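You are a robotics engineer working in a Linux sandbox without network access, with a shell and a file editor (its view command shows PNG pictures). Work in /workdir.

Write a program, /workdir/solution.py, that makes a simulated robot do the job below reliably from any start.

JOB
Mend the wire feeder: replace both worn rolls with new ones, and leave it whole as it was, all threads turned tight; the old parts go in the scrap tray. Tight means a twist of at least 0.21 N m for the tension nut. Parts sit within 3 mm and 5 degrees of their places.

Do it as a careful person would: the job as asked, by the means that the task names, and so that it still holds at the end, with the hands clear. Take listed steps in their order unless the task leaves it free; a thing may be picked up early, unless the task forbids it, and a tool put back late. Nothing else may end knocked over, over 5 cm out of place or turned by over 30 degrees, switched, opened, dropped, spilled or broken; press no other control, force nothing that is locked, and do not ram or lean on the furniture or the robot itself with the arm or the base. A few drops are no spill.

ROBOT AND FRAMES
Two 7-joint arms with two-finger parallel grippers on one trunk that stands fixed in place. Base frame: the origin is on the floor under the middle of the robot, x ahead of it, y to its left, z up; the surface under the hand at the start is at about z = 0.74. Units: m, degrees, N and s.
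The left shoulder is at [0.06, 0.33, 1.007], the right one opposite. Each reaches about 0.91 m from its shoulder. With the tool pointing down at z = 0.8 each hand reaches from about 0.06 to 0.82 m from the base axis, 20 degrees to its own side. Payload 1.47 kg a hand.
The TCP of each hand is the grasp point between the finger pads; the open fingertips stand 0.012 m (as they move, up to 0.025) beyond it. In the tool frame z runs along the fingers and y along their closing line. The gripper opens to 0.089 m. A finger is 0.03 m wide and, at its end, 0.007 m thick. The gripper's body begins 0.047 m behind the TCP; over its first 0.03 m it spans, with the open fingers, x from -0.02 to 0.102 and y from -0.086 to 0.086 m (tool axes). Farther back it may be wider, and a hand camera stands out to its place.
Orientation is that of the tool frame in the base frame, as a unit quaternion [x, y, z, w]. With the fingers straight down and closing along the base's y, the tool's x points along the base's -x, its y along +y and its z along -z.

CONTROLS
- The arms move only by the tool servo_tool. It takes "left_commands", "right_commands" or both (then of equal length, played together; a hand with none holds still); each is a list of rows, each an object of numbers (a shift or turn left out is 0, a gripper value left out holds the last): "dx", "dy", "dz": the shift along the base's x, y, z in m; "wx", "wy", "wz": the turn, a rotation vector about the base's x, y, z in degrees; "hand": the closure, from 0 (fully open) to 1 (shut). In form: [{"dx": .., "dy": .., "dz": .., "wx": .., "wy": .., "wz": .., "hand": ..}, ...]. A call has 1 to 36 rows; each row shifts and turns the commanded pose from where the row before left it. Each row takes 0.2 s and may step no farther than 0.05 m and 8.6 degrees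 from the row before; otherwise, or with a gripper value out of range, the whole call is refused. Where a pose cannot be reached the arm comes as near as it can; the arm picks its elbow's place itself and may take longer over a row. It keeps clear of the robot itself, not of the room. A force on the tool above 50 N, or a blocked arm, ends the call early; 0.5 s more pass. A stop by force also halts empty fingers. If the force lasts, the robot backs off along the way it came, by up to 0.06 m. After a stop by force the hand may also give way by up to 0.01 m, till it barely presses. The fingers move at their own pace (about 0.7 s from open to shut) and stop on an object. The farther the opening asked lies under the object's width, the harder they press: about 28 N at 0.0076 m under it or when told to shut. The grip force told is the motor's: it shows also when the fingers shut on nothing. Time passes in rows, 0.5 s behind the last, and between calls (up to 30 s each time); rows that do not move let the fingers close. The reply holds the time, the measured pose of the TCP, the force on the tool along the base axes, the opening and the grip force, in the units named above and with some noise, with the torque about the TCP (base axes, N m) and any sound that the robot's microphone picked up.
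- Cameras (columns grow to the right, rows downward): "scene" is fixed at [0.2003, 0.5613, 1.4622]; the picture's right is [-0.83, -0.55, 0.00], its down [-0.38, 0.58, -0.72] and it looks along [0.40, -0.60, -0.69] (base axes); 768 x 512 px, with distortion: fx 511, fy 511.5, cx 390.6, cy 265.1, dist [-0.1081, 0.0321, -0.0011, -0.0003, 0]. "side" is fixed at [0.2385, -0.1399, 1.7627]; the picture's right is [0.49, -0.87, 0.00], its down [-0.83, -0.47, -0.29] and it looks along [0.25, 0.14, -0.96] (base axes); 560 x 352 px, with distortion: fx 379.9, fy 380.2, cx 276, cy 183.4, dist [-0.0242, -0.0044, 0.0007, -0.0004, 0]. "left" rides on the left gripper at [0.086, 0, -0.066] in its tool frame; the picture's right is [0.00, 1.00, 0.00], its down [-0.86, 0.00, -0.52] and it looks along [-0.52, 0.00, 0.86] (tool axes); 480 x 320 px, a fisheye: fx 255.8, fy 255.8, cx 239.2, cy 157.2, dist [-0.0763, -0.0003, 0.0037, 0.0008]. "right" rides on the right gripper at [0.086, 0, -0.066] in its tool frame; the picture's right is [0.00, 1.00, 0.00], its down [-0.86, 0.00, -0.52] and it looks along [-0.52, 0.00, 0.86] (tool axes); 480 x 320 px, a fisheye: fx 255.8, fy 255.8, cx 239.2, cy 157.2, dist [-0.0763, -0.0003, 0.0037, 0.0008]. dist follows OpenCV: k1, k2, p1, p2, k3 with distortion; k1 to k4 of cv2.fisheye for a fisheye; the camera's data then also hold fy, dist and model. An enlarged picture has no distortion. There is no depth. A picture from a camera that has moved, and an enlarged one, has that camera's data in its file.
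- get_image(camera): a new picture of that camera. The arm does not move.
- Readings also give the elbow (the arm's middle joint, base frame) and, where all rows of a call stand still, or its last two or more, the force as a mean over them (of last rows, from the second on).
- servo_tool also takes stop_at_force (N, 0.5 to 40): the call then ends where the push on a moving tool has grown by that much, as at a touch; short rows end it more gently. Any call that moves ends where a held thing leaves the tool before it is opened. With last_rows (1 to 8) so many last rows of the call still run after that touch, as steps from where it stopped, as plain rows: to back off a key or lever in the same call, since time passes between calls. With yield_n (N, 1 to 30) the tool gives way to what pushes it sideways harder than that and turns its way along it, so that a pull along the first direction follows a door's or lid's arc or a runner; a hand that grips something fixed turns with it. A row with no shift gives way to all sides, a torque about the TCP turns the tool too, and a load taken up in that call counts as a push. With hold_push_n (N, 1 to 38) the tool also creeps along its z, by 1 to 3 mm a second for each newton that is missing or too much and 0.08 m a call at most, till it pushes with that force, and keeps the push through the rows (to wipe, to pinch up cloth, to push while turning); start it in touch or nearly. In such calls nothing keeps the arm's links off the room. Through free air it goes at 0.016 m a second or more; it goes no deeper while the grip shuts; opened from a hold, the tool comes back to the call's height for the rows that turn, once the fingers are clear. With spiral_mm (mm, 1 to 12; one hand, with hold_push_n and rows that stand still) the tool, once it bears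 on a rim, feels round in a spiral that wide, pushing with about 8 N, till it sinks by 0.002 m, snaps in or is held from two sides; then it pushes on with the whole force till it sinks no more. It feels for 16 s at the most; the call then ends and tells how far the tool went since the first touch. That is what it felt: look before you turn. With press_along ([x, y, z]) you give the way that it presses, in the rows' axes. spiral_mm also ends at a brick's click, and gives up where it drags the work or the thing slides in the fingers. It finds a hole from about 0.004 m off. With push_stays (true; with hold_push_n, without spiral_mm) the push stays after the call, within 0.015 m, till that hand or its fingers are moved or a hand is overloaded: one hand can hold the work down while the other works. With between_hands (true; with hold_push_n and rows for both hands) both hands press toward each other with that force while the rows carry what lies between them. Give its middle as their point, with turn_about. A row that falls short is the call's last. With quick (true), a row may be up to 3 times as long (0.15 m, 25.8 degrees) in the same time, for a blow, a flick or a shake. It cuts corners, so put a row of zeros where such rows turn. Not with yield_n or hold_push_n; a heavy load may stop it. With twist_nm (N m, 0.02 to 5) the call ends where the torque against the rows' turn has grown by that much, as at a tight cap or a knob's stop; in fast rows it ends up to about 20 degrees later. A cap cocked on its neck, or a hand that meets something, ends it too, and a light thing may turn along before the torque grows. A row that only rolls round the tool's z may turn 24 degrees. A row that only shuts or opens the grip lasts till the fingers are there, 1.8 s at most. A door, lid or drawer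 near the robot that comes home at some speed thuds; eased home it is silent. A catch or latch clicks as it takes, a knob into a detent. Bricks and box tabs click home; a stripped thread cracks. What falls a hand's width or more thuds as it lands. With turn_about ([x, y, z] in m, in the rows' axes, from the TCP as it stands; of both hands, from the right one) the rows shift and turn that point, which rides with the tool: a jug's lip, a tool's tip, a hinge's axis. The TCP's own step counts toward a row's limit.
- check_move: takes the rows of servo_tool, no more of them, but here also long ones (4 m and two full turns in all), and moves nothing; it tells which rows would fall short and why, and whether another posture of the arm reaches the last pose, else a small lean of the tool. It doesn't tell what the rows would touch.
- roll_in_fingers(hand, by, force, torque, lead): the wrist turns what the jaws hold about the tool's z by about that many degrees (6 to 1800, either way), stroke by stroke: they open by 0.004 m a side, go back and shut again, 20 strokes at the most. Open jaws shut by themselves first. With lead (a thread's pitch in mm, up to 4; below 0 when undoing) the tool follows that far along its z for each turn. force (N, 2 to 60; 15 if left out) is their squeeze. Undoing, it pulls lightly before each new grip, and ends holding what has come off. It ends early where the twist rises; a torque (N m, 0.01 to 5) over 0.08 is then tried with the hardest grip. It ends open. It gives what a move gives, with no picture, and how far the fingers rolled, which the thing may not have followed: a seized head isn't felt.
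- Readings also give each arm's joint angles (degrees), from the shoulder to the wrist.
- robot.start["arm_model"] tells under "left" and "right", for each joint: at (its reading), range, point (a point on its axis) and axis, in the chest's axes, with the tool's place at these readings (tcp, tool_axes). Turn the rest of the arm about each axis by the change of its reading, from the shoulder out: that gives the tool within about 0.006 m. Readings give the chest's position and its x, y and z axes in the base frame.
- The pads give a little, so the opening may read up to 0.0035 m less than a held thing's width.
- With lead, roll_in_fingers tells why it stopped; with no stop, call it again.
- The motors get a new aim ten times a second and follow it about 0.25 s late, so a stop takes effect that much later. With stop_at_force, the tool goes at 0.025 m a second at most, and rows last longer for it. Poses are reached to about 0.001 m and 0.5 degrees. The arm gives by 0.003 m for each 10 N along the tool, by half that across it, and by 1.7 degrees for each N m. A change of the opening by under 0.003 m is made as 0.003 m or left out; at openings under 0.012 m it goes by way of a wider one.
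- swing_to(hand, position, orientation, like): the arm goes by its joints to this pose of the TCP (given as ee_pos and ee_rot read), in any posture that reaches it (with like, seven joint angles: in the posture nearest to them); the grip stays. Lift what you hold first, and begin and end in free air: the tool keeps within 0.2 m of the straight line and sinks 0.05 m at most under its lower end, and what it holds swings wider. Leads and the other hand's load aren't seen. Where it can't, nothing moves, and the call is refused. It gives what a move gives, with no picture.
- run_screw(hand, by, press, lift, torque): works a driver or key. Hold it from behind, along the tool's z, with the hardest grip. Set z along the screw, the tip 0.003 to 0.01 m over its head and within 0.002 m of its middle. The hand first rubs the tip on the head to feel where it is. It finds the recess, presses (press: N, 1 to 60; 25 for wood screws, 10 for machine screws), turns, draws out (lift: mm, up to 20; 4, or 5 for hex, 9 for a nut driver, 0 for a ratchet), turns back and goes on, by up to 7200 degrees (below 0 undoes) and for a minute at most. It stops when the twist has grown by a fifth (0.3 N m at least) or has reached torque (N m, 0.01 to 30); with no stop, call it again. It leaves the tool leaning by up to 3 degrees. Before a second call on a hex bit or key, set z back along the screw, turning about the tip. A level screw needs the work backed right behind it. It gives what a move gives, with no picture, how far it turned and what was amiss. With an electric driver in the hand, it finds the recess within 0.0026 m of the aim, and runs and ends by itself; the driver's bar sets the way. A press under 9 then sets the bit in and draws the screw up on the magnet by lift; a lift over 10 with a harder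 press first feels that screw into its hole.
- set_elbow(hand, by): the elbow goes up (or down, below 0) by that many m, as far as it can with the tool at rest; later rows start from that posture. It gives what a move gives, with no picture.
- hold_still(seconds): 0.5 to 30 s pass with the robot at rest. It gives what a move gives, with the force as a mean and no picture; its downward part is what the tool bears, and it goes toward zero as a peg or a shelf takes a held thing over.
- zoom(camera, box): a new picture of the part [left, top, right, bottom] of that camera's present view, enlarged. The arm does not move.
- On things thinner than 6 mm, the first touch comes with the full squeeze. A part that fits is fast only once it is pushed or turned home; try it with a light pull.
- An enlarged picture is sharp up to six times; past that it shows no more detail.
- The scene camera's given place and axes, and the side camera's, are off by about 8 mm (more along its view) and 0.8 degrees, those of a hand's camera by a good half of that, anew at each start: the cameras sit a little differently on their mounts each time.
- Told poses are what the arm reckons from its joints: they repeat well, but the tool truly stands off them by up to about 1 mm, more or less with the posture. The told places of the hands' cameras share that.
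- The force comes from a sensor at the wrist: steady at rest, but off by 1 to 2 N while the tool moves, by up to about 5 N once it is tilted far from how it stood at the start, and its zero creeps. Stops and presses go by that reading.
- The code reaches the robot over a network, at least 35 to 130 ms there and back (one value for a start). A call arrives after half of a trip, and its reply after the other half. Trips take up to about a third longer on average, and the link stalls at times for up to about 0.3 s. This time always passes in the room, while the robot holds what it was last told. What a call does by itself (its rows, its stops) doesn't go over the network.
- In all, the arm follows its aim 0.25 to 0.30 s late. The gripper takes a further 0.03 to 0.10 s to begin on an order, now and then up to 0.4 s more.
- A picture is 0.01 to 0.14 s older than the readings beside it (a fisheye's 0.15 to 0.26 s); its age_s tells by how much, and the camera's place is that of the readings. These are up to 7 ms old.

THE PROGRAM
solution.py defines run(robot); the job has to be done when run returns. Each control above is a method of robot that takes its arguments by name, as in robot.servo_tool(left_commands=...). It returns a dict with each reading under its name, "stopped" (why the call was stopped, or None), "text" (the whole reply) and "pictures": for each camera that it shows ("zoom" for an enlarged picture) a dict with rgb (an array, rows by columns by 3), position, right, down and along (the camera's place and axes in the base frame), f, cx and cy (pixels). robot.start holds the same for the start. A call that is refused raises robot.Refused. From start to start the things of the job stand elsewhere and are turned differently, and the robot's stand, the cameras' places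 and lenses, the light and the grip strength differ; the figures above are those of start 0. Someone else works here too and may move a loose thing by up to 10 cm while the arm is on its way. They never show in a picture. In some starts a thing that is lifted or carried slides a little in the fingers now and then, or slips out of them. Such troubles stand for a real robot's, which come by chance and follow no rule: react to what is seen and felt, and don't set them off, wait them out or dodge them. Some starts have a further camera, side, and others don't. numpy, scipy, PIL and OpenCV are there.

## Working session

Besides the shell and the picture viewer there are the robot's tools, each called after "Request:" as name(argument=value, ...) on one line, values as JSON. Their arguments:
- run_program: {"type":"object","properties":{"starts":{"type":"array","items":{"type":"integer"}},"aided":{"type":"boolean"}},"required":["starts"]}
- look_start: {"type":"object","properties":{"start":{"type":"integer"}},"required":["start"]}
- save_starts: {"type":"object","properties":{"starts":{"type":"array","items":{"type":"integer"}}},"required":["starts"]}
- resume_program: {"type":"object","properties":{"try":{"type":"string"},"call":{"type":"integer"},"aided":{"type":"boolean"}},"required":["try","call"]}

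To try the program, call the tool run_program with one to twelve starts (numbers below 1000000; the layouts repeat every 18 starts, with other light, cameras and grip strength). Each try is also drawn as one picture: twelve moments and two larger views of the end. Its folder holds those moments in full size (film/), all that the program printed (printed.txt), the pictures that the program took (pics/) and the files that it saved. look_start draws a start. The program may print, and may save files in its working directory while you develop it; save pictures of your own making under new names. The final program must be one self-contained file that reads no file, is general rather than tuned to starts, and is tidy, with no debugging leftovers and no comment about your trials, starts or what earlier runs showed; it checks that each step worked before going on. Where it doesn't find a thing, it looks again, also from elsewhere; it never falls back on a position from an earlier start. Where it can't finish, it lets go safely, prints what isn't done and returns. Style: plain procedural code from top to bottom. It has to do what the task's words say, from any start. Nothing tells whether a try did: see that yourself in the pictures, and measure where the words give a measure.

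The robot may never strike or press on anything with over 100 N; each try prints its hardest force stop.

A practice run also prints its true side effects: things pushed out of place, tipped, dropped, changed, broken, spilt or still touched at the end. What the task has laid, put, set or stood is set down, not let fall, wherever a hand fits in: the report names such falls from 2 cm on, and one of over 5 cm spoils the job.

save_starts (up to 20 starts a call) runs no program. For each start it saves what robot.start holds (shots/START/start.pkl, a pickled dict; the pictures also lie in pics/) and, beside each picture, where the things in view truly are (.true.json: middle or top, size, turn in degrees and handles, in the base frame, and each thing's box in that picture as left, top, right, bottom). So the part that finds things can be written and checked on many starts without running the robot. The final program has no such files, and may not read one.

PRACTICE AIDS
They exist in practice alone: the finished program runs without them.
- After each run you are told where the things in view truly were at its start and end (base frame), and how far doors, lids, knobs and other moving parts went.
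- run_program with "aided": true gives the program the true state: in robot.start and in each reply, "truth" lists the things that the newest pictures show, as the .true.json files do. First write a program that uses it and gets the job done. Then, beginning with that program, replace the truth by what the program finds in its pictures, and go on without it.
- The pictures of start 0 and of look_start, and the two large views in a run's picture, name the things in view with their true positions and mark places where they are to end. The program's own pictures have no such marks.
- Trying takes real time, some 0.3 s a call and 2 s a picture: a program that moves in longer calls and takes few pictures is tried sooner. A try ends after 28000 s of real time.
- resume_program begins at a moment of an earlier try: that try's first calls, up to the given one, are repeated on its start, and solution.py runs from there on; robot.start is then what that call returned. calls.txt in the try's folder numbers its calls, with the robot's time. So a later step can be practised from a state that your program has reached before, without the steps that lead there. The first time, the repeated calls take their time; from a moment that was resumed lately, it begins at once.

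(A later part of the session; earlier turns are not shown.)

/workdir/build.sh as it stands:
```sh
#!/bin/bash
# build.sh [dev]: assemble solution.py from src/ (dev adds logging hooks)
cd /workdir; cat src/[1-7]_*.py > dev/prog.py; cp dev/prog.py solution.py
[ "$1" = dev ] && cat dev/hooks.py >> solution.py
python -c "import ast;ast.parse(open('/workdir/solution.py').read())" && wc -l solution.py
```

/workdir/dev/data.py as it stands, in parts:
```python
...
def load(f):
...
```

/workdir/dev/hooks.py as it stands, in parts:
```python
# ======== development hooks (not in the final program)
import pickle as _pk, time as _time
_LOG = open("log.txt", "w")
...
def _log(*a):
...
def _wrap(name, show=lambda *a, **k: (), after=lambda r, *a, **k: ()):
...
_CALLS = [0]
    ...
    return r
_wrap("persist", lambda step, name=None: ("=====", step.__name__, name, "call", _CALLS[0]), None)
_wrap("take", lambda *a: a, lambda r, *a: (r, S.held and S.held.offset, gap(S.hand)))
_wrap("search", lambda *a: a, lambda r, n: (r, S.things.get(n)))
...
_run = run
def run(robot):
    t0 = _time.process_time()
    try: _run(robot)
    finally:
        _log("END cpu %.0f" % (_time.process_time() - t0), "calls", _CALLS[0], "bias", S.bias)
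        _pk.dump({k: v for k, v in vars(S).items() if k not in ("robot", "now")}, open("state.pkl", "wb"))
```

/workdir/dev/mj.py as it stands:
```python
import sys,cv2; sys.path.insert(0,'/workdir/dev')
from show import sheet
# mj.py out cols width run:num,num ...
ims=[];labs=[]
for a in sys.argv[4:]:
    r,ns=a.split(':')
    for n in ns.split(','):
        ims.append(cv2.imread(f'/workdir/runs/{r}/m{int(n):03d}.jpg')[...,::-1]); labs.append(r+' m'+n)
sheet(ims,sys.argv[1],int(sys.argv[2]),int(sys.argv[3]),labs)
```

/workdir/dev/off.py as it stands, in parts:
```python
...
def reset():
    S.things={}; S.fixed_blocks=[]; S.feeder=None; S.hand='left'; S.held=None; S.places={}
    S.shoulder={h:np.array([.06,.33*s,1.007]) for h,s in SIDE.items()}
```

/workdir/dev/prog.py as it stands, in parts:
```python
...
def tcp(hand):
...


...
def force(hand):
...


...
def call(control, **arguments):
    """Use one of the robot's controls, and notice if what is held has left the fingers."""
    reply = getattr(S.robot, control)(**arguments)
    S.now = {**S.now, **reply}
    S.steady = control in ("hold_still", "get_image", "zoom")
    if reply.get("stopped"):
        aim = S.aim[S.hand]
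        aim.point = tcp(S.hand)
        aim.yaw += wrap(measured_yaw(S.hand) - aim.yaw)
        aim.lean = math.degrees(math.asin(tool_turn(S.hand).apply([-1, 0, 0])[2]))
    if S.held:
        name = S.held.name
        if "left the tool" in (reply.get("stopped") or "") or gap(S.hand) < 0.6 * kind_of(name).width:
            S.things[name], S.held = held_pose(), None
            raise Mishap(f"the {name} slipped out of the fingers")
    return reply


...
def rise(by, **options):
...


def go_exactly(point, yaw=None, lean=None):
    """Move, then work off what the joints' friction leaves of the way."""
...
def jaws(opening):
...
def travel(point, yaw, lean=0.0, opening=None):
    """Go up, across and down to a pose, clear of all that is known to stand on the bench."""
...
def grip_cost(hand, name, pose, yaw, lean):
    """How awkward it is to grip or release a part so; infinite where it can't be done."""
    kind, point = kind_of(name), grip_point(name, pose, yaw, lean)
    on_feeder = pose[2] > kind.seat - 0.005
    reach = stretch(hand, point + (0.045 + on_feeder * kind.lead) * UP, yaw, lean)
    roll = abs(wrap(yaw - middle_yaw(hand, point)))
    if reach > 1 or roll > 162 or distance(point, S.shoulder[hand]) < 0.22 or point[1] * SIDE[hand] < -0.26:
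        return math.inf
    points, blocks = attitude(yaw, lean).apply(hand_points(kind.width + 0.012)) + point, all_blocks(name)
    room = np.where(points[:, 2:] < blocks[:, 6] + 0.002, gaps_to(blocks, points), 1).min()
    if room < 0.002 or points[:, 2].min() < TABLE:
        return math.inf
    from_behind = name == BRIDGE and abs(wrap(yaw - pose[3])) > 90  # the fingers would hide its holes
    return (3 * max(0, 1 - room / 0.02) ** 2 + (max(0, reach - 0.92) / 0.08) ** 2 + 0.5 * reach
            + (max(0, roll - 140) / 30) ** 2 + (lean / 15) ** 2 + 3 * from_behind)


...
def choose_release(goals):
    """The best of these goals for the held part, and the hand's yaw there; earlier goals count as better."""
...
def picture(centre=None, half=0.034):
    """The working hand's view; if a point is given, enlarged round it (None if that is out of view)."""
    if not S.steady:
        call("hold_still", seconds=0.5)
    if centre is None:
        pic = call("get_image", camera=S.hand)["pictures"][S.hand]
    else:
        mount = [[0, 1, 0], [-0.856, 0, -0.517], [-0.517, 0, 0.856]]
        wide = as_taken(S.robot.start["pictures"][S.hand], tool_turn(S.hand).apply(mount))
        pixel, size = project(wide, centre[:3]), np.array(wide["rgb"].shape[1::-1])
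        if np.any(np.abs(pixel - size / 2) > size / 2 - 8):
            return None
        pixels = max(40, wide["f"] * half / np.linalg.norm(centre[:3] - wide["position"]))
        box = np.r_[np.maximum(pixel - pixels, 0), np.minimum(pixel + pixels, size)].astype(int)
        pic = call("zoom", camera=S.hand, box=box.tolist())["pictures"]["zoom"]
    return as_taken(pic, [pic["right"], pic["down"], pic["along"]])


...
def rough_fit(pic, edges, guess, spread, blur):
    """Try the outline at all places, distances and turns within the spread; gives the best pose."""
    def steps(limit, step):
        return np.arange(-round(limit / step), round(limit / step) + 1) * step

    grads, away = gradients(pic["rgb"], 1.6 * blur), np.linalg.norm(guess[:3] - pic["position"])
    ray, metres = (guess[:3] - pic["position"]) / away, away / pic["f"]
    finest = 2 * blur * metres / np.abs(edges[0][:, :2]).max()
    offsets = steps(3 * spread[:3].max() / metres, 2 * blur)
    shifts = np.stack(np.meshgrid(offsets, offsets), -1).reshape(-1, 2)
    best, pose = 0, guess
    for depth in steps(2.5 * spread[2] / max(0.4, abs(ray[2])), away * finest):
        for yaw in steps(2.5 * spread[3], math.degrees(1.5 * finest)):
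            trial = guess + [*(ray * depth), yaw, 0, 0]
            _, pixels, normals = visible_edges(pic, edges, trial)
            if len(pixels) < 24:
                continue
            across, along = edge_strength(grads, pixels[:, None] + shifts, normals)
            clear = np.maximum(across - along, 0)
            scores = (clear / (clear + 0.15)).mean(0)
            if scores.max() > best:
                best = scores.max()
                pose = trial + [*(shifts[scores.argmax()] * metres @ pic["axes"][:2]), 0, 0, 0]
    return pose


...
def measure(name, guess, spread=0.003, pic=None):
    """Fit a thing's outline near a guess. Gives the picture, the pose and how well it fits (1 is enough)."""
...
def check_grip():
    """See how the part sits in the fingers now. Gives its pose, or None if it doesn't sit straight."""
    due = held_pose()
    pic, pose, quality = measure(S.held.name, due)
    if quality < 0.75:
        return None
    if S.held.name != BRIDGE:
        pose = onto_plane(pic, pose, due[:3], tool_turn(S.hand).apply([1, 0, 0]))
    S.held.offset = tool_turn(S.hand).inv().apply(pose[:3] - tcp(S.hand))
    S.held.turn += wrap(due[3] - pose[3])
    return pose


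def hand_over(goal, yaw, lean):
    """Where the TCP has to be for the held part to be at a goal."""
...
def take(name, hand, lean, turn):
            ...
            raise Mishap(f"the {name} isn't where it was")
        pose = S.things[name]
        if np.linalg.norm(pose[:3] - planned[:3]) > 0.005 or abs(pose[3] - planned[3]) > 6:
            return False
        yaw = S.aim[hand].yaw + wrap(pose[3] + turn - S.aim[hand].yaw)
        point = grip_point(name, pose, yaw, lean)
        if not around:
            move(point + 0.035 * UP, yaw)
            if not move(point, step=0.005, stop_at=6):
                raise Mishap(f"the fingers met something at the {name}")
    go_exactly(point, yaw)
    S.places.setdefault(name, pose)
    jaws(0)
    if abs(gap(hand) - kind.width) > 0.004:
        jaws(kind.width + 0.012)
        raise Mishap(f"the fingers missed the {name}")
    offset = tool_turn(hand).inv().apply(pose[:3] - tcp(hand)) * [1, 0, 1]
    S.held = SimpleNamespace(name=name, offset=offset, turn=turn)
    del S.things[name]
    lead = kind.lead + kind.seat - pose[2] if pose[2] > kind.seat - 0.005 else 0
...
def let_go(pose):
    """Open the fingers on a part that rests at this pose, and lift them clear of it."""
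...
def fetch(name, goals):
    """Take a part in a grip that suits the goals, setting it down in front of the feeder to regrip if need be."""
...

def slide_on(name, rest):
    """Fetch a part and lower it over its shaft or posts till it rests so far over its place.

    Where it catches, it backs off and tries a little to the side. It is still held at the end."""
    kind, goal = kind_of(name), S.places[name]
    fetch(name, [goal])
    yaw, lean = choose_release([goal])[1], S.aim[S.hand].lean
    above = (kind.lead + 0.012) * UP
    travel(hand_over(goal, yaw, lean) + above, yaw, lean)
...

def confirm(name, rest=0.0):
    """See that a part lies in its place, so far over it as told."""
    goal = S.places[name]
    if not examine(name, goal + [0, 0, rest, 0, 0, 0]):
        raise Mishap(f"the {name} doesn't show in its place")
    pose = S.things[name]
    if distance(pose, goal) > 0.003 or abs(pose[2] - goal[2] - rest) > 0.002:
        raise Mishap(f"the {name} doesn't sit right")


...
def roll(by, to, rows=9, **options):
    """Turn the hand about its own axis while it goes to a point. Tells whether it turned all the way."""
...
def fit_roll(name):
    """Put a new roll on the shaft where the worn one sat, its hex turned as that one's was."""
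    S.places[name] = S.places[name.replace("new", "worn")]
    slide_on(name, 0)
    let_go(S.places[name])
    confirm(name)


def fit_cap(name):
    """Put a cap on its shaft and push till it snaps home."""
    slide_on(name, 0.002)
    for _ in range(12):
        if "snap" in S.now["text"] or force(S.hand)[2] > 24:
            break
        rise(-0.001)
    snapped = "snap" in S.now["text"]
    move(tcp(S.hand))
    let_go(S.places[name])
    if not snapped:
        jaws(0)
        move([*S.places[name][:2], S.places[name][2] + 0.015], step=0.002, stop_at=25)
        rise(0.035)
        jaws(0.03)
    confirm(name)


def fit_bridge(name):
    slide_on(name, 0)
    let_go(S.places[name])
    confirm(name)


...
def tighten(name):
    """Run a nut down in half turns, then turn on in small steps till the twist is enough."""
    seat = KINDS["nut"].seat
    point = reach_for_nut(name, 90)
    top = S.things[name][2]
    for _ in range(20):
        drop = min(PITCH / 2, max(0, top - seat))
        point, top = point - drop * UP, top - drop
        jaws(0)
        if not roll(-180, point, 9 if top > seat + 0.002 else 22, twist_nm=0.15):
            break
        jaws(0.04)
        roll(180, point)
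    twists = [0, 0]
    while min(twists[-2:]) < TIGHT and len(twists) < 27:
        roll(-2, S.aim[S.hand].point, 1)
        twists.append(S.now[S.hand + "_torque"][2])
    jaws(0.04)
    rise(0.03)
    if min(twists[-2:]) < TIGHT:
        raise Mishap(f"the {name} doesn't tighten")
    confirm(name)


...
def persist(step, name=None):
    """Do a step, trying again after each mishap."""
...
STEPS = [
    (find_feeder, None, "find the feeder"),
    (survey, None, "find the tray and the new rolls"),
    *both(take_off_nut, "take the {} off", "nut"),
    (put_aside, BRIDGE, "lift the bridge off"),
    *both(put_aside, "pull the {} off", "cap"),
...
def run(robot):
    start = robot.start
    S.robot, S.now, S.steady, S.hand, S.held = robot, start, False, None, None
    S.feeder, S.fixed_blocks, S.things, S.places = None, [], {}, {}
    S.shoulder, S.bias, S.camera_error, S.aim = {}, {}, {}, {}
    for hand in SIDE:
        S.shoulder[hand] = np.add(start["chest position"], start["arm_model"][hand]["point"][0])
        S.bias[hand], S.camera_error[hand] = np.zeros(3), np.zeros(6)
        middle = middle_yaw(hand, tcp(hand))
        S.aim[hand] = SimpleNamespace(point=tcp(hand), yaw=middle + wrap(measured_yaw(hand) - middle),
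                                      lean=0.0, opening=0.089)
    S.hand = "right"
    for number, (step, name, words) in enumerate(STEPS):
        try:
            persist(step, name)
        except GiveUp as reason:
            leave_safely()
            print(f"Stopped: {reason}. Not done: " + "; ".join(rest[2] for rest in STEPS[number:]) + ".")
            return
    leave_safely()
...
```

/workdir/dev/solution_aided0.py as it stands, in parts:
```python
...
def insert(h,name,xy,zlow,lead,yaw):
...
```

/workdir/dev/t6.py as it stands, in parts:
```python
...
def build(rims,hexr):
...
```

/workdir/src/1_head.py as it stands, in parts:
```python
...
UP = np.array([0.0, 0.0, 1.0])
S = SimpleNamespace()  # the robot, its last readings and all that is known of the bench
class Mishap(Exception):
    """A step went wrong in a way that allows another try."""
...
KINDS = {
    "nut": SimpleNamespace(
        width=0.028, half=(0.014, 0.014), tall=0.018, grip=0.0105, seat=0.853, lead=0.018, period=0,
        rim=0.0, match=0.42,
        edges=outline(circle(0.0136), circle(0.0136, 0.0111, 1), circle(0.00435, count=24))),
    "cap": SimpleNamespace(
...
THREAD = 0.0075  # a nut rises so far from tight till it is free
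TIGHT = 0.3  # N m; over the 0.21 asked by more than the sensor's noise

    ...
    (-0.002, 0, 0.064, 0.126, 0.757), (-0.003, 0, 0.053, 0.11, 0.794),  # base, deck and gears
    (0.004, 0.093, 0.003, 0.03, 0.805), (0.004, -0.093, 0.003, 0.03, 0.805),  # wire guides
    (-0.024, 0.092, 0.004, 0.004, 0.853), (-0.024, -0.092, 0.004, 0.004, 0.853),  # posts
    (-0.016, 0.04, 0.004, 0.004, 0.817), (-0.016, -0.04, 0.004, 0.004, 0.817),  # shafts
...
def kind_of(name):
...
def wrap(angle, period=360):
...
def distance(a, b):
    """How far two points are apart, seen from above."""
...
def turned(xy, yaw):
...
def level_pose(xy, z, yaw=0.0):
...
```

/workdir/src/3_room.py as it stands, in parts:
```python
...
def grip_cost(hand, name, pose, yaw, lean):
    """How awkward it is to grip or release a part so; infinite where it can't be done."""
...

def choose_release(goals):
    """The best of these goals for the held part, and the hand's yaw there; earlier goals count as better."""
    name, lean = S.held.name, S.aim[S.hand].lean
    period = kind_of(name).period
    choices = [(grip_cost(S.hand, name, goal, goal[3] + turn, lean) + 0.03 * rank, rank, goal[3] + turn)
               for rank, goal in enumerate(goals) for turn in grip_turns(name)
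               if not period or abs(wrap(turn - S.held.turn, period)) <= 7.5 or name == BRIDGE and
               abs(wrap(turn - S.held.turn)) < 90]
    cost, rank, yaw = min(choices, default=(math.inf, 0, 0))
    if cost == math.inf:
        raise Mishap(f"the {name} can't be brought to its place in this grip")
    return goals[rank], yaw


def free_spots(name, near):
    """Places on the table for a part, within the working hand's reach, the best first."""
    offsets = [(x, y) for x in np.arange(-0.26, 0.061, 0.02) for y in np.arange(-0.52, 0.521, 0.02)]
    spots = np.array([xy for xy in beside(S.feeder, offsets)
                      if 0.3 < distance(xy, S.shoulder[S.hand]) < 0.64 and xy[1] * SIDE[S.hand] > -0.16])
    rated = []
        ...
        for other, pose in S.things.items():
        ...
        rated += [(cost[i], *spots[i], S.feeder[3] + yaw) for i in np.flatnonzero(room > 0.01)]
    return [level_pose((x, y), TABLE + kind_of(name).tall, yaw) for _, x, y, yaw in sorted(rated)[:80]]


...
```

```bash
cd /workdir && python - <<'E'
def sub(p,old,new):
    s=open(p).read(); assert s.count(old)==1,(p,old,s.count(old)); open(p,'w').write(s.replace(old,new))
def between(p,a,b,new):
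    s=open(p).read(); i=s.index(a); j=s.index(b,i); open(p,'w').write(s[:i]+new+s[j:])
sub('src/1_head.py','''    (0.004, 0.093, 0.003, 0.03, 0.805), (0.004, -0.093, 0.003, 0.03, 0.805),  # wire guides
''','''    (0.004, 0.093, 0.003, 0.03, 0.805), (0.004, -0.093, 0.003, 0.03, 0.805),  # outer wire guides
    (0.004, 0, 0.003, 0.016, 0.805),  # middle wire guide
''')
sub('src/1_head.py','TIGHT = 0.3 ','TIGHT = 0.32 ')
sub('src/2_motion.py','''    S.steady = control''','''    S.snapped = S.snapped or "snap" in reply["text"]
    S.steady = control''')
sub('src/4_vision.py','S.robot.start["pictures"][S.hand]','S.lens[S.hand]')
sub('src/4_vision.py','''            scores = (clear / (clear + 0.15)).mean(0)
            if scores.max() > best:
                best = scores.max()
                pose = trial + [*(shifts[scores.argmax()] * metres @ pic["axes"][:2]), 0, 0, 0]
''','''            moves = ray * depth + shifts * metres @ pic["axes"][:2]
            scores = (clear / (clear + 0.15)).mean(0) * np.exp(-0.01 * np.sum((moves / spread[:3]) ** 2, 1))
            if scores.max() > best:
                best, pose = scores.max(), guess + [*moves[scores.argmax()], yaw, 0, 0]
''')
sub('src/6_handle.py','measure(S.held.name, due)','measure(S.held.name, due, 0.001)')
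sub('src/3_room.py','''    from_behind =''','''    met = any(distance(point, where) < 0.01 and abs(wrap(yaw - failed, 180)) < 25 for where, failed in S.bumps)
    from_behind =''')
sub('src/3_room.py','+ 3 * from_behind)','+ 3 * from_behind + 5 * met)')
sub('src/6_handle.py','''            if not move(point, step=0.005, stop_at=6):
                raise Mishap(f"the fingers met something at the {name}")
    go_exactly(point, yaw)''','''            if not move(point, step=0.005, stop_at=6):
                S.bumps.append((point, yaw))
                raise Mishap(f"the fingers met something at the {name}")
    go_exactly(point, yaw)''')
between('src/6_handle.py','def slide_on','def confirm','''def lower_feeling(z):
    """Lower the held part till the TCP is at the height z. Tells whether it got there.

    Where the part catches on a rim, it circles outward under a light push till it drops in."""
    aim, hanging = S.aim[S.hand], force(S.hand)[2]
    yaw, wobble, rim = aim.yaw, math.degrees(0.001 / max(kind_of(S.held.name).half)), None
    while True:
        move([*(aim.point[:2] + tcp(S.hand)[:2]) / 2, z - 0.003], step=0.001, stop_at=4)
        here = tcp(S.hand)
        if here[2] < z + 0.003:
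            return True
        if rim is None or here[2] < rim[2] - 0.003:
            rim, spiral = here, iter(range(36))
        for count in spiral:
            radius = 0.0005 * math.sqrt(count + 3)
            aside = turned((radius, 0), 360 * radius / 0.0008)
            move([*(rim[:2] + aside), here[2] - 0.0013], yaw + wobble * math.sin(2 * count))
            if force(S.hand)[2] < hanging + 1:
                break
        else:
            return False


def slide_on(name, rest):
    """Fetch a part and lower it over its shaft or posts till it rests so far over its place. It is still held."""
    kind, goal = kind_of(name), S.places[name]
    fetch(name, [goal])
    yaw, lean = choose_release([goal])[1], S.aim[S.hand].lean
    above = (kind.lead + 0.012) * UP
    travel(hand_over(goal, yaw, lean) + above, yaw, lean)
    for _ in range(2):
        pose = check_grip()
        if pose is None:
            raise Mishap(f"the {name} doesn't sit straight in the fingers")
        yaw = S.aim[S.hand].yaw + (wrap(goal[3] - pose[3], kind.period) if kind.period else 0)
        tilt = turned(pose[4:] - goal[4:], -yaw)[1]
        lean += tilt
        change = abs(yaw - S.aim[S.hand].yaw) + abs(tilt)
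        move(hand_over(goal, yaw, lean) + above, yaw, lean)
        if change < 0.5:
            break
    point = hand_over(goal, yaw, lean)
    go_exactly(point + (kind.lead + 0.005) * UP)
    if not lower_feeling(point[2] + rest):
        raise Mishap(f"the {name} doesn't go on")


''')
between('src/7_job.py','def fit_cap','def fit_bridge','''def fit_cap(name):
    """Put a cap on its shaft and push till it snaps home."""
    S.places[name] = level_pose(S.places[name.replace("cap", "worn roll")], KINDS["cap"].seat)
    S.snapped = False
    slide_on(name, 0.002)
    for _ in range(12):
        if S.snapped or force(S.hand)[2] > 24:
            break
        rise(-0.001)
    move(tcp(S.hand))
    let_go(S.places[name])
    if not S.snapped:
        jaws(0)
        move(S.places[name][:3] + 0.015 * UP, step=0.002, stop_at=25)
        rise(0.035)
        jaws(0.03)
    confirm(name)


''')
between('src/7_job.py','    twists = [0, 0]','    confirm(name)\n\n\ndef recover','''    twists = [0, 0, 0]
    while np.mean(twists[-3:]) < TIGHT and len(twists) < 33:
        roll(-2, S.aim[S.hand].point, 1)
        twists.append(S.now[S.hand + "_torque"][2])
    jaws(0.04)
    rise(0.03)
    if np.mean(twists[-3:]) < TIGHT and np.mean(twists[-10:]) < ENOUGH:
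        raise Mishap(f"the {name} doesn't tighten")
''')
sub('src/1_head.py','''TIGHT = 0.32  # N m; over the 0.21 asked by more than the sensor's noise
''','''TIGHT = 0.32  # N m; over the 0.21 asked by more than the sensor's noise
ENOUGH = 0.26  # N m, as a mean of many readings, where the pads slip before that
''')
sub('src/7_job.py','''    S.feeder, S.fixed_blocks, S.things, S.places = None, [], {}, {}
''','''    S.feeder, S.fixed_blocks, S.things, S.places = None, [], {}, {}
    S.lens, S.snapped, S.bumps = start["pictures"], False, []
''')
sub('dev/hooks.py','''_wrap("persist", lambda step, name=None: ("=====", step.__name__, name, "call", _CALLS[0]), None)
''','''def _state(): return {k: v for k, v in vars(S).items() if k not in ("robot", "now")}
def _mark(step, name=None):
    _pk.dump((_state(), [s[:2] for s in STEPS].index((step, name))), open("s%04d.pkl" % _CALLS[0], "wb"))
    return "=====", step.__name__, name, "call", _CALLS[0]
_wrap("persist", _mark, None)
_move = move
def move(point, yaw=None, lean=None, step=0.04, stop_at=None):
    r = _move(point, yaw, lean, step, stop_at)
    if _sys._getframe(1).f_code.co_name == "lower_feeling" and not stop_at: _log("    feel", tcp(S.hand), force(S.hand))
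    return r
''')
sub('dev/hooks.py','import pickle as _pk, time as _time','import pickle as _pk, time as _time, sys as _sys\n_RESUME = None')
sub('dev/hooks.py','''    try: _run(robot)
''','''    try:
        if _RESUME:
            state, k = _pk.loads(__import__("zlib").decompress(__import__("base64").b64decode(_RESUME[1])))
            vars(S).update(state); S.robot, S.now = robot, robot.start; _CALLS[0] = _RESUME[0]
            for step, name, _ in STEPS[k:k + _RESUME[2]]: persist(step, name)
        else: _run(robot)
''')
sub('dev/off.py',"S.places={}","S.places={}; S.bumps=[]")
open('build.sh','w').write('''#!/bin/bash
# build.sh [dev [run call steps]]: assemble solution.py from src/ (dev adds logging hooks; run call steps = resume harness)
cd /workdir; cat src/[1-7]_*.py > dev/prog.py; cp dev/prog.py solution.py
[ "$1" = dev ] && cat dev/hooks.py >> solution.py
[ -n "$2" ] && python - "$2" "$3" "$4" >> solution.py <<'P'
import sys,pickle,zlib,base64
r,c,n=sys.argv[1:]; st,k=pickle.load(open('runs/%s/s%04d.pkl'%(r,int(c)),'rb'))
st['lens']={h:dict(p,rgb=p['rgb']*0) for h,p in st['lens'].items() if h in('left','right')}
print('_RESUME = (%d, %r, %d)'%(int(c),base64.b64encode(zlib.compress(pickle.dumps((st,k)))),int(n or 99)))
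P
python -c "import ast;ast.parse(open('/workdir/solution.py').read())" && wc -l solution.py
''')
E
./build.sh dev; cd dev; python t13.py | cut -c1-200; python - <<'E'
import math
print([ (round(0.5*math.sqrt(c+3),2), round(360*0.5*math.sqrt(c+3)/0.8)) for c in range(36)])
E
```

```text
1260 solution.py
_start0 nut:l0/90 nut:r0/90 brid:r0/0[ 0.36 -0.45]0.20 cap:r0/90 cap:r0/90 worn:r0/90 worn:r0/90 new :r0/150 new :l0/30 cap:l0/15 cap:l0/0 brid:r0/0 nut:l0/45 nut:r0/75 5
_start1 nut:l0/90 nut:r0/90 brid:l10/0[0.54 0.49]0.16 cap:l0/90 cap:l-10/180 worn:r-10/255 worn:r0/90 new :l0/150 new :l0/90 cap:l0/30 cap:l0/0 brid:l10/0 nut:l0/210 nut:r0/75 4
_start2 nut:l0/90 nut:l0/270 brid:l0/0[0.33 0.19]0.13 cap:l0/90 cap:l0/90 worn:r0/90 worn:r0/90 new :l0/30 new :l0/30 cap:l0/30 cap:r0/0 brid:r0/0 nut:r0/225 nut:r0/240 5
_start3 nut:l0/90 nut:l0/90 brid:l0/0[0.34 0.46]0.19 cap:l0/90 cap:l0/90 worn:r0/270 worn:r0/90 new :l0/30 new :l0/90 cap:l0/15 cap:l0/0 brid:l0/0 nut:l0/45 nut:r0/75 4
_start4 nut:l0/90 nut:l0/90 brid:l0/0[0.33 0.19]0.14 cap:l0/90 cap:l0/90 worn:r0/270 worn:r0/90 new :l0/30 new :l0/30 cap:l0/45 cap:l0/0 brid:l0/0 nut:l0/45 nut:l0/0 4
_start5 nut:l0/90 nut:l0/90 brid:l0/0[0.36 0.44]0.14 cap:l0/90 cap:l0/90 worn:r0/270 worn:r0/90 new :l0/30 new :l0/90 cap:l0/15 cap:l0/0 brid:l0/0 nut:l0/15 nut:r0/75 4
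[(0.87, 390), (1.0, 450), (1.12, 503), (1.22, 551), (1.32, 595), (1.41, 636), (1.5, 675), (1.58, 712), (1.66, 746), (1.73, 779), (1.8, 811), (1.87, 842), (1.94, 871), (2.0, 900), (2.06, 928), (2.12, 955), (2.18, 981), (2.24, 1006), (2.29, 1031), (2.35, 1055), (2.4, 1079), (2.45, 1102), (2.5, 1125), (2.55, 1147), (2.6, 1169), (2.65, 1191), (2.69, 1212), (2.74, 1232), (2.78, 1253), (2.83, 1273), (2.87, 1293), (2.92, 1312), (2.96, 1331), (3.0, 1350), (3.04, 1369), (3.08, 1387)]Traceback (most recent call last):
  File "/workdir/dev/t13.py", line 22, in <module>
    for n in('left nut','right nut',BRIDGE,'left cap','right cap'): go(n,None)
                                                                    ~~^^^^^^^^
  File "/workdir/dev/t13.py", line 20, in go
    goal,yaw=choose_release(goals() if goals else free_spots(name,p)); S.things[name]=goal.copy()
             ~~~~~~~~~~~~~~^^^^^^^^^^^^^^^^^^^^^^^^^^^^^^^^^^^^^^^^^^
  File "/workdir/dev/prog.py", line 421, in choose_release
    raise Mishap(f"the {name} can't be brought to its place in this grip")
prog.Mishap: the pressure bridge can't be brought to its place in this grip
```

```bash
cd /workdir && cat > dev/ed.py <<'E'
def sub(p,old,new):
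    p='/workdir/'+p; s=open(p).read(); assert s.count(old)==1,(p,old,s.count(old)); open(p,'w').write(s.replace(old,new))
def between(p,a,b,new):
    p='/workdir/'+p; s=open(p).read(); i=s.index(a); j=s.index(b,i); open(p,'w').write(s[:i]+new+s[j:])
E
python - <<'E'
import sys; sys.path.insert(0,'dev')
from ed import *
between('src/3_room.py','def choose_release','def free_spots','''def choose_release(goals):
    """The best of these goals for the held part, and the hand's yaw there; earlier goals count as better."""
    name, lean, choices = S.held.name, S.aim[S.hand].lean, []
    period = kind_of(name).period or 15
    turns = S.held.turn + np.arange(0, 360, period)
    for rank, goal in enumerate(goals):
        cost, yaw = min((grip_cost(S.hand, name, goal, yaw, lean), yaw) for yaw in goal[3] + turns)
        if cost < math.inf:
            choices.append((cost + 0.03 * len(choices), rank, yaw))
        if len(choices) == 40:
            break
    if not choices:
        raise Mishap(f"the {name} can't be brought to its place in this grip")
    _, rank, yaw = min(choices)
    return goals[rank], yaw


''')
sub('src/3_room.py','sorted(rated)[:80]','sorted(rated)')
E
./build.sh dev; cd dev; python t13.py | cut -c1-200
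```

```text
1263 solution.py
_start0 nut:l0/90 nut:r0/90 brid:r0/0[ 0.34 -0.47]0.23 cap:r0/90 cap:r0/90 worn:r0/90 worn:r0/90 new :r0/150 new :l0/30 cap:l0/15 cap:l0/0 brid:r0/0 nut:l0/45 nut:r0/75 3
_start1 nut:l0/90 nut:r0/90 brid:l10/0[0.48 0.47]0.18 cap:l0/90 cap:l-10/180 worn:r-10/255 worn:r0/90 new :l0/150 new :l0/90 cap:l0/30 cap:l0/0 brid:l10/0 nut:l0/210 nut:r0/75 3
_start2 nut:l0/90 nut:l0/270 brid:l0/0[0.33 0.19]0.13 cap:l0/90 cap:l0/90 worn:r0/90 worn:r0/90 new :l0/30 new :l0/30 cap:l0/30 cap:r0/0 brid:r0/0 nut:r0/225 nut:r0/240 3
_start3 nut:l0/90 nut:l0/90 brid:l0/0[0.34 0.14]0.09 cap:l0/90 cap:l0/90 worn:r0/270 worn:r0/90 new :l0/30 new :l0/90 cap:l0/0 cap:l0/45 brid:l0/0 nut:l0/45 nut:r0/75 3
_start4 nut:l0/90 nut:l0/90 brid:l0/0[0.33 0.19]0.14 cap:l0/90 cap:l0/90 worn:r0/270 worn:r0/90 new :l0/30 new :l0/30 cap:l0/45 cap:l0/0 brid:l0/0 nut:l0/45 nut:l0/0 3
_start5 nut:l0/90 nut:l0/90 brid:l0/0[0.34 0.46]0.17 cap:l0/90 cap:l0/90 worn:r0/270 worn:r0/90 new :l0/30 new :l0/90 cap:l0/15 cap:l0/0 brid:l0/0 nut:l0/15 nut:r0/75 3
_start6 nut:l0/270 nut:r0/90 brid:r10/0[ 0.48 -0.38]0.12 cap:l0/90 cap:r0/90 worn:r-10/270 worn:r-10/270 new :l0/30 new :l-10/45 cap:l0/15 cap:r0/90 brid:r10/0 nut:l0/15 nut:r0/60 3
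_start7 nut:l0/90 nut:l0/90 brid:l0/0[0.43 0.47]0.19 cap:l0/90 cap:l0/90 worn:r0/270 worn:r0/90 new :l0/30 new :l0/90 cap:l0/15 cap:l0/0 brid:l0/0 nut:l0/30 nut:r0/75 3
_start8 nut:l0/270 nut:r0/90 brid:r0/0[0.31 0.04]0.14 cap:r0/90 cap:r0/90 worn:r0/270 worn:r0/90 new :l0/90 new :l0/30 cap:r0/60 cap:r0/45 brid:r0/0 nut:r0/150 nut:r0/75 3
_start9 nut:l0/90 nut:l0/90 brid:l0/0[0.38 0.19]0.14 cap:l0/90 cap:l0/90 worn:r0/270 worn:r0/90 new :l0/30 new :l0/30 cap:l0/0 cap:l0/0 brid:l0/0 nut:l0/45 nut:l0/0 3
start10 nut:l0/90 nut:l0/90 brid:l0/0[0.38 0.46]0.16 cap:l0/90 cap:l0/90 worn:l0/90 worn:r0/90 new :l0/270 new :l0/150 cap:l0/15 cap:l0/0 brid:l0/0 nut:l0/30 nut:l0/0 3
start11 nut:l0/90 nut:l0/90 brid:l0/0[0.35 0.49]0.14 cap:l0/90 cap:l0/90 worn:r0/270 worn:r0/90 new :l0/150 new :l0/30 cap:l0/15 cap:l0/0 brid:l0/0 nut:l0/15 nut:l0/0 3
start12 nut:l0/270 nut:r0/90 brid:r10/0[ 0.46 -0.46]0.28 cap:l0/90 cap:r0/90 worn:r-10/270 worn:r0/90 new :l0/90 new :l-10/90 cap:l0/15 cap:r0/90 brid:r10/0 nut:l0/15 nut:r0/75 3
start13 nut:l0/90 nut:l0/90 brid:l0/0[0.33 0.46]0.16 cap:l0/90 cap:l0/90 worn:r0/270 worn:r0/90 new :l0/30 new :l0/30 cap:l0/0 cap:l0/0 brid:l0/0 nut:l0/15 nut:l0/0 4
start14 nut:l0/90 nut:l0/90 brid:l0/0[0.51 0.49]0.14 cap:l0/90 cap:l0/90 worn:l0/270 worn:r0/90 new :l0/270 new :l0/210 cap:l0/15 cap:l0/15 brid:l0/0 nut:l0/45 nut:r0/75 3
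start15 nut:l0/270 nut:r0/90 brid:r0/0[0.33 0.06]0.14 cap:r0/90 cap:r0/90 worn:r0/270 worn:r0/90 new :l0/30 new :r0/30 cap:r0/75 cap:r0/45 brid:r0/0 nut:r0/225 nut:r0/45 3
start16 nut:l0/90 nut:r0/90 brid:r0/0[ 0.45 -0.46]0.16 cap:r0/90 cap:r0/90 worn:r0/270 worn:r0/90 new :r0/90 new :r0/30 cap:r0/345 cap:r0/75 brid:r0/0 nut:l0/45 nut:r0/60 3
start17 nut:l0/90 nut:r0/90 brid:r0/0[ 0.34 -0.47]0.23 cap:r0/90 cap:r0/90 worn:r0/90 worn:r0/90 new :l0/270 new :l0/30 cap:l0/0 cap:l0/0 brid:r0/0 nut:l0/45 nut:r0/75 3
```

Request:
run_program(starts=[104,105,106,107,108,109,110,114,120])

```text
start 104: the program ran to its end; ended at 1427 s after 912 calls; force stops 0; side effects: none; picture: runs/025_start104/film.png
truly, at the start (base frame, m): new roll middle [0.747, 0.199, 0.747], turned 15.0 degrees; new roll middle [0.496, 0.247, 0.747], turned -57.0 degrees; pressure bridge middle [0.631, 0.05, 0.821], turned -90.0 degrees; roll cap middle [0.615, 0.09, 0.817], turned -90.0 degrees; roll cap middle [0.615, 0.01, 0.817], turned -90.0 degrees; tension nut middle [0.607, 0.142, 0.844], turned -90.0 degrees; tension nut middle [0.607, -0.042, 0.844], turned -90.0 degrees; worn roll middle [0.615, 0.09, 0.801], turned -90.0 degrees; worn roll middle [0.615, 0.01, 0.801], turned -90.0 degrees; scrap top [0.566, -0.172, 0.744], turned -115.0 degrees; scrap tray middle [0.566, -0.172, 0.757], turned -115.0 degrees
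truly, at the end (base frame, m): new roll middle [0.615, 0.01, 0.801], turned -30.0 degrees; new roll middle [0.615, 0.089, 0.801], turned 150.0 degrees; pressure bridge middle [0.631, 0.05, 0.821], turned -90.0 degrees; roll cap middle [0.615, 0.09, 0.817], turned 57.0 degrees; roll cap middle [0.615, 0.01, 0.817], turned -15.0 degrees; tension nut middle [0.607, 0.142, 0.844], turned 80.0 degrees; tension nut middle [0.607, -0.042, 0.844], turned 81.0 degrees; worn roll middle [0.578, -0.146, 0.751], turned 64.0 degrees; worn roll middle [0.552, -0.2, 0.751], turned 65.0 degrees; scrap top [0.566, -0.172, 0.744], turned -115.0 degrees
Trying again: the left new roll slipped out of the fingers.
Trying again: the right new roll isn't where it was.
Both rolls are replaced, the feeder is whole and its nuts are tight.

start 105: the program ran to its end; ended at 1354 s after 924 calls; force stops 0; side effects: none; picture: runs/025_start105/film.png
truly, at the start (base frame, m): new roll middle [0.632, 0.06, 0.747], turned 94.0 degrees; new roll middle [0.376, -0.186, 0.747], turned 126.0 degrees; pressure bridge middle [0.531, -0.1, 0.821], turned -90.0 degrees; roll cap middle [0.515, -0.06, 0.817], turned -90.0 degrees; roll cap middle [0.515, -0.14, 0.817], turned -90.0 degrees; tension nut middle [0.507, -0.008, 0.844], turned -90.0 degrees; tension nut middle [0.507, -0.192, 0.844], turned -90.0 degrees; worn roll middle [0.515, -0.06, 0.801], turned -90.0 degrees; worn roll middle [0.515, -0.14, 0.801], turned -90.0 degrees; scrap top [0.62, -0.399, 0.744], turned -70.0 degrees; scrap tray middle [0.62, -0.399, 0.757], turned -70.0 degrees
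truly, at the end (base frame, m): new roll middle [0.515, -0.139, 0.801], turned -30.0 degrees; new roll middle [0.515, -0.06, 0.801], turned -30.0 degrees; pressure bridge middle [0.531, -0.1, 0.821], turned -90.0 degrees; roll cap middle [0.515, -0.06, 0.817], turned -90.0 degrees; roll cap middle [0.515, -0.14, 0.817], turned -10.0 degrees; tension nut middle [0.507, -0.008, 0.844], turned -155.0 degrees; tension nut middle [0.507, -0.192, 0.844], turned -125.0 degrees; worn roll middle [0.609, -0.369, 0.751], turned -70.0 degrees; worn roll middle [0.629, -0.427, 0.751], turned -70.0 degrees; scrap top [0.62, -0.399, 0.744], turned -70.0 degrees; scrap tray middle [0.62, -0.399, 0.757], turned -70.0 degrees
Trying again: the right cap isn't where it was.
Both rolls are replaced, the feeder is whole and its nuts are tight.

start 106: the program ran to its end; ended at 1416 s after 950 calls; force stops 2, the hardest at 52 N; side effects: none; picture: runs/025_start106/film.png
truly, at the start (base frame, m): new roll middle [0.446, 0.006, 0.747], turned -51.0 degrees; new roll middle [0.528, 0.063, 0.747], turned -14.0 degrees; pressure bridge middle [0.631, -0.1, 0.821], turned -90.0 degrees; roll cap middle [0.615, -0.06, 0.817], turned -90.0 degrees; roll cap middle [0.615, -0.14, 0.817], turned -90.0 degrees; tension nut middle [0.607, -0.008, 0.844], turned -90.0 degrees; tension nut middle [0.607, -0.192, 0.844], turned -90.0 degrees; worn roll middle [0.615, -0.06, 0.801], turned -90.0 degrees; worn roll middle [0.615, -0.14, 0.801], turned -90.0 degrees; scrap top [0.671, -0.387, 0.744], turned -69.0 degrees; scrap tray middle [0.671, -0.387, 0.757], turned -69.0 degrees
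truly, at the end (base frame, m): new roll middle [0.615, -0.06, 0.801], turned 90.0 degrees; new roll middle [0.615, -0.14, 0.801], turned -30.0 degrees; pressure bridge middle [0.631, -0.1, 0.821], turned -90.0 degrees; roll cap middle [0.615, -0.06, 0.817], turned 0.0 degrees; roll cap middle [0.615, -0.14, 0.817], turned -59.0 degrees; tension nut middle [0.607, -0.008, 0.844], turned -99.0 degrees; tension nut middle [0.607, -0.192, 0.844], turned -82.0 degrees; worn roll middle [0.659, -0.36, 0.751], turned -70.0 degrees; worn roll middle [0.68, -0.415, 0.751], turned -70.0 degrees; scrap top [0.671, -0.387, 0.744], turned -69.0 degrees
Trying again: the left worn roll slipped out of the fingers.
Trying again: the arm was stopped (stopped in row 2 (right hand): the force on the tool passed its limit at 50 N (the readings are from after the stop); the commanded pose is now the measured one).
Trying again: the arm was stopped (stopped in row 2 (right hand): the force on the tool passed its limit at 52 N (the readings are from after the stop); the commanded pose is now the measured one).
Trying again: the arm was stopped (stopped in row 2 (right hand): the held thing left the tool; the commanded pose is now the measured one).
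Trying again: the left new roll slipped out of the fingers.
Both rolls are replaced, the feeder is whole and its nuts are tight.

start 107: the program ran to its end; ended at 1361 s after 956 calls; force stops 0; side effects: none; picture: runs/025_start107/film.png
truly, at the start (base frame, m): new roll middle [0.622, 0.149, 0.747], turned 36.0 degrees; new roll middle [0.44, 0.097, 0.747], turned 131.0 degrees; pressure bridge middle [0.581, -0.05, 0.821], turned -90.0 degrees; roll cap middle [0.565, -0.01, 0.817], turned -90.0 degrees; roll cap middle [0.565, -0.09, 0.817], turned -90.0 degrees; tension nut middle [0.557, 0.042, 0.844], turned -90.0 degrees; tension nut middle [0.557, -0.142, 0.844], turned -90.0 degrees; worn roll middle [0.565, -0.01, 0.801], turned -90.0 degrees; worn roll middle [0.565, -0.09, 0.801], turned -90.0 degrees; scrap top [0.536, -0.307, 0.744], turned -118.0 degrees; scrap tray middle [0.536, -0.307, 0.757], turned -118.0 degrees; leaflet middle [0.794, 0.081, 0.873], turned -81.0 degrees
truly, at the end (base frame, m): new roll middle [0.565, -0.09, 0.801], turned 90.0 degrees; new roll middle [0.565, -0.01, 0.801], turned 90.0 degrees; pressure bridge middle [0.581, -0.05, 0.821], turned -90.0 degrees; roll cap middle [0.565, -0.01, 0.817], turned 4.0 degrees; roll cap middle [0.565, -0.09, 0.817], turned 1.0 degrees; tension nut middle [0.557, 0.042, 0.844], turned -99.0 degrees; tension nut middle [0.557, -0.142, 0.844], turned -100.0 degrees; worn roll middle [0.52, -0.333, 0.751], turned 62.0 degrees; worn roll middle [0.549, -0.28, 0.751], turned 53.0 degrees; scrap top [0.536, -0.307, 0.744], turned -118.0 degrees; scrap tray middle [0.536, -0.307, 0.757], turned -118.0 degrees
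Trying again: the left worn roll slipped out of the fingers.
Trying again: the right new roll slipped out of the fingers.
Trying again: the pressure bridge slipped out of the fingers.
Both rolls are replaced, the feeder is whole and its nuts are tight.

start 108: the program ran to its end; ended at 1368 s after 904 calls; force stops 0; side effects: none; picture: runs/025_start108/film.png
truly, at the start (base frame, m): new roll middle [0.434, -0.05, 0.747], turned -115.0 degrees; new roll middle [0.433, 0.267, 0.747], turned -46.0 degrees; pressure bridge middle [0.581, -0.05, 0.821], turned -90.0 degrees; roll cap middle [0.565, -0.01, 0.817], turned -90.0 degrees; roll cap middle [0.565, -0.09, 0.817], turned -90.0 degrees; tension nut middle [0.557, 0.042, 0.844], turned -90.0 degrees; tension nut middle [0.557, -0.142, 0.844], turned -90.0 degrees; worn roll middle [0.565, -0.01, 0.801], turned -90.0 degrees; worn roll middle [0.565, -0.09, 0.801], turned -90.0 degrees; scrap top [0.501, -0.328, 0.744], turned -67.0 degrees; scrap tray middle [0.501, -0.328, 0.757], turned -67.0 degrees
truly, at the end (base frame, m): new roll middle [0.565, -0.011, 0.801], turned -150.0 degrees; new roll middle [0.565, -0.09, 0.801], turned -150.0 degrees; pressure bridge middle [0.581, -0.05, 0.821], turned -90.0 degrees; roll cap middle [0.565, -0.01, 0.817], turned -17.0 degrees; roll cap middle [0.565, -0.09, 0.817], turned -60.0 degrees; tension nut middle [0.557, 0.042, 0.844], turned 66.0 degrees; tension nut middle [0.557, -0.142, 0.844], turned 65.0 degrees; worn roll middle [0.488, -0.302, 0.751], turned 116.0 degrees; worn roll middle [0.511, -0.356, 0.751], turned -67.0 degrees; scrap top [0.501, -0.328, 0.744], turned -67.0 degrees; scrap tray middle [0.501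, -0.328, 0.757], turned -67.0 degrees
Trying again: the pressure bridge slipped out of the fingers.
Trying again: the right new roll slipped out of the fingers.
Both rolls are replaced, the feeder is whole and its nuts are tight.

start 109: the program ran to its end; ended at 1414 s after 909 calls; force stops 0; side effects: none; picture: runs/025_start109/film.png
truly, at the start (base frame, m): new roll middle [0.518, 0.037, 0.747], turned 170.0 degrees; new roll middle [0.638, 0.238, 0.747], turned 86.0 degrees; pressure bridge middle [0.681, 0.05, 0.821], turned -90.0 degrees; roll cap middle [0.665, 0.09, 0.817], turned -90.0 degrees; roll cap middle [0.665, 0.01, 0.817], turned -90.0 degrees; tension nut middle [0.657, 0.142, 0.844], turned -90.0 degrees; tension nut middle [0.657, -0.042, 0.844], turned -90.0 degrees; worn roll middle [0.665, 0.09, 0.801], turned -90.0 degrees; worn roll middle [0.665, 0.01, 0.801], turned -90.0 degrees; scrap top [0.584, -0.214, 0.744], turned -125.0 degrees; scrap tray middle [0.584, -0.214, 0.757], turned -125.0 degrees
truly, at the end (base frame, m): new roll middle [0.665, 0.09, 0.801], turned -150.0 degrees; new roll middle [0.665, 0.011, 0.801], turned -150.0 degrees; pressure bridge middle [0.681, 0.051, 0.821], turned -90.0 degrees; roll cap middle [0.665, 0.09, 0.817], turned 90.0 degrees; roll cap middle [0.665, 0.01, 0.817], turned -45.0 degrees; tension nut middle [0.657, 0.142, 0.844], turned 135.0 degrees; tension nut middle [0.657, -0.042, 0.844], turned 78.0 degrees; worn roll middle [0.563, -0.239, 0.751], turned -128.0 degrees; worn roll middle [0.599, -0.189, 0.751], turned 55.0 degrees; scrap top [0.584, -0.214, 0.744], turned -125.0 degrees
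Both rolls are replaced, the feeder is whole and its nuts are tight.

start 110: the program ran to its end; ended at 1351 s after 900 calls; force stops 0; side effects: none; picture: runs/025_start110/film.png
truly, at the start (base frame, m): new roll middle [0.635, 0.097, 0.747], turned 113.0 degrees; new roll middle [0.369, -0.045, 0.747], turned -113.0 degrees; pressure bridge middle [0.531, -0.05, 0.821], turned -90.0 degrees; roll cap middle [0.515, -0.01, 0.817], turned -90.0 degrees; roll cap middle [0.515, -0.09, 0.817], turned -90.0 degrees; tension nut middle [0.507, 0.042, 0.844], turned -90.0 degrees; tension nut middle [0.507, -0.142, 0.844], turned -90.0 degrees; worn roll middle [0.515, -0.01, 0.801], turned -90.0 degrees; worn roll middle [0.515, -0.09, 0.801], turned -90.0 degrees; scrap top [0.544, -0.349, 0.744], turned -80.0 degrees; scrap tray middle [0.544, -0.349, 0.757], turned -80.0 degrees
truly, at the end (base frame, m): new roll middle [0.515, -0.09, 0.801], turned -28.0 degrees; new roll middle [0.515, -0.01, 0.801], turned 34.0 degrees; pressure bridge middle [0.531, -0.05, 0.821], turned -90.0 degrees; roll cap middle [0.515, -0.01, 0.817], turned 94.0 degrees; roll cap middle [0.515, -0.09, 0.817], turned 90.0 degrees; tension nut middle [0.507, 0.042, 0.844], turned 66.0 degrees; tension nut middle [0.507, -0.142, 0.844], turned 172.0 degrees; worn roll middle [0.538, -0.321, 0.751], turned -81.0 degrees; worn roll middle [0.547, -0.381, 0.751], turned 100.0 degrees; scrap top [0.544, -0.349, 0.744], turned -80.0 degrees; scrap tray middle [0.544, -0.349, 0.757], turned -80.0 degrees
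Trying again: the left new roll slipped out of the fingers.
Trying again: the pressure bridge isn't where it was.
Both rolls are replaced, the feeder is whole and its nuts are tight.

start 114: the program ran to its end; ended at 972 s after 657 calls; force stops 0; side effects: none; picture: runs/025_start114/film.png
truly, at the start (base frame, m): new roll middle [0.546, -0.096, 0.747], turned -6.0 degrees; new roll middle [0.597, 0.15, 0.747], turned -35.0 degrees; pressure bridge middle [0.681, 0.0, 0.821], turned -90.0 degrees; roll cap middle [0.665, 0.04, 0.817], turned -90.0 degrees; roll cap middle [0.665, -0.04, 0.817], turned -90.0 degrees; tension nut middle [0.657, 0.092, 0.844], turned -90.0 degrees; tension nut middle [0.657, -0.092, 0.844], turned -90.0 degrees; worn roll middle [0.665, 0.04, 0.801], turned -90.0 degrees; worn roll middle [0.665, -0.04, 0.801], turned -90.0 degrees; scrap top [0.774, -0.271, 0.744], turned -69.0 degrees
truly, at the end (base frame, m): new roll middle [0.546, -0.096, 0.747], turned -6.0 degrees; new roll middle [0.597, 0.15, 0.747], turned -35.0 degrees; pressure bridge middle [0.481, -0.38, 0.775], turned -115.0 degrees; roll cap middle [0.538, 0.014, 0.748], turned -88.0 degrees; roll cap middle [0.461, -0.041, 0.748], turned -90.0 degrees; tension nut middle [0.542, 0.08, 0.749], turned -129.0 degrees; tension nut middle [0.621, -0.2, 0.749], turned 83.0 degrees; worn roll middle [0.761, -0.241, 0.751], turned 111.0 degrees; worn roll middle [0.68, -0.4, 0.747], turned -90.0 degrees; scrap top [0.774, -0.271, 0.744], turned -69.0 degrees
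Trying again: the pressure bridge slipped out of the fingers.
Trying again: the arm fell short.
Trying again: the right worn roll can't be brought to its place in this grip.
Trying again: the right worn roll can't be brought to its place in this grip.
Trying again: the right worn roll can't be brought to its place in this grip.
Trying again: the right worn roll can't be brought to its place in this grip.
Trying again: the right worn roll can't be brought to its place in this grip.
Trying again: the right worn roll can't be brought to its place in this grip.
Stopped: the step failed again and again. Not done: put the right worn roll in the scrap tray; fit the left new roll; fit the right new roll; push the left cap home; push the right cap home; put the bridge back; put the left nut back; tighten the left nut; put the right nut back; tighten the right nut.

start 120: the program ran to its end; ended at 1329 s after 894 calls; force stops 0; side effects: none; picture: runs/025_start120/film.png
truly, at the start (base frame, m): new roll middle [0.674, 0.251, 0.747], turned -110.0 degrees; new roll middle [0.703, 0.334, 0.747], turned -4.0 degrees; pressure bridge middle [0.681, 0.0, 0.821], turned -90.0 degrees; roll cap middle [0.665, 0.04, 0.817], turned -90.0 degrees; roll cap middle [0.665, -0.04, 0.817], turned -90.0 degrees; tension nut middle [0.657, 0.092, 0.844], turned -90.0 degrees; tension nut middle [0.657, -0.092, 0.844], turned -90.0 degrees; worn roll middle [0.665, 0.04, 0.801], turned -90.0 degrees; worn roll middle [0.665, -0.04, 0.801], turned -90.0 degrees; scrap top [0.592, -0.217, 0.744], turned -60.0 degrees; scrap tray middle [0.592, -0.217, 0.757], turned -60.0 degrees
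truly, at the end (base frame, m): new roll middle [0.665, 0.04, 0.801], turned -87.0 degrees; new roll middle [0.665, -0.04, 0.801], turned -90.0 degrees; pressure bridge middle [0.681, 0.001, 0.821], turned -90.0 degrees; roll cap middle [0.665, 0.04, 0.817], turned 94.0 degrees; roll cap middle [0.665, -0.04, 0.817], turned 0.0 degrees; tension nut middle [0.657, 0.092, 0.844], turned 139.0 degrees; tension nut middle [0.657, -0.092, 0.844], turned 86.0 degrees; worn roll middle [0.574, -0.191, 0.751], turned -60.0 degrees; worn roll middle [0.604, -0.244, 0.751], turned -60.0 degrees; scrap top [0.592, -0.217, 0.744], turned -60.0 degrees
Both rolls are replaced, the feeder is whole and its nuts are tight.
```

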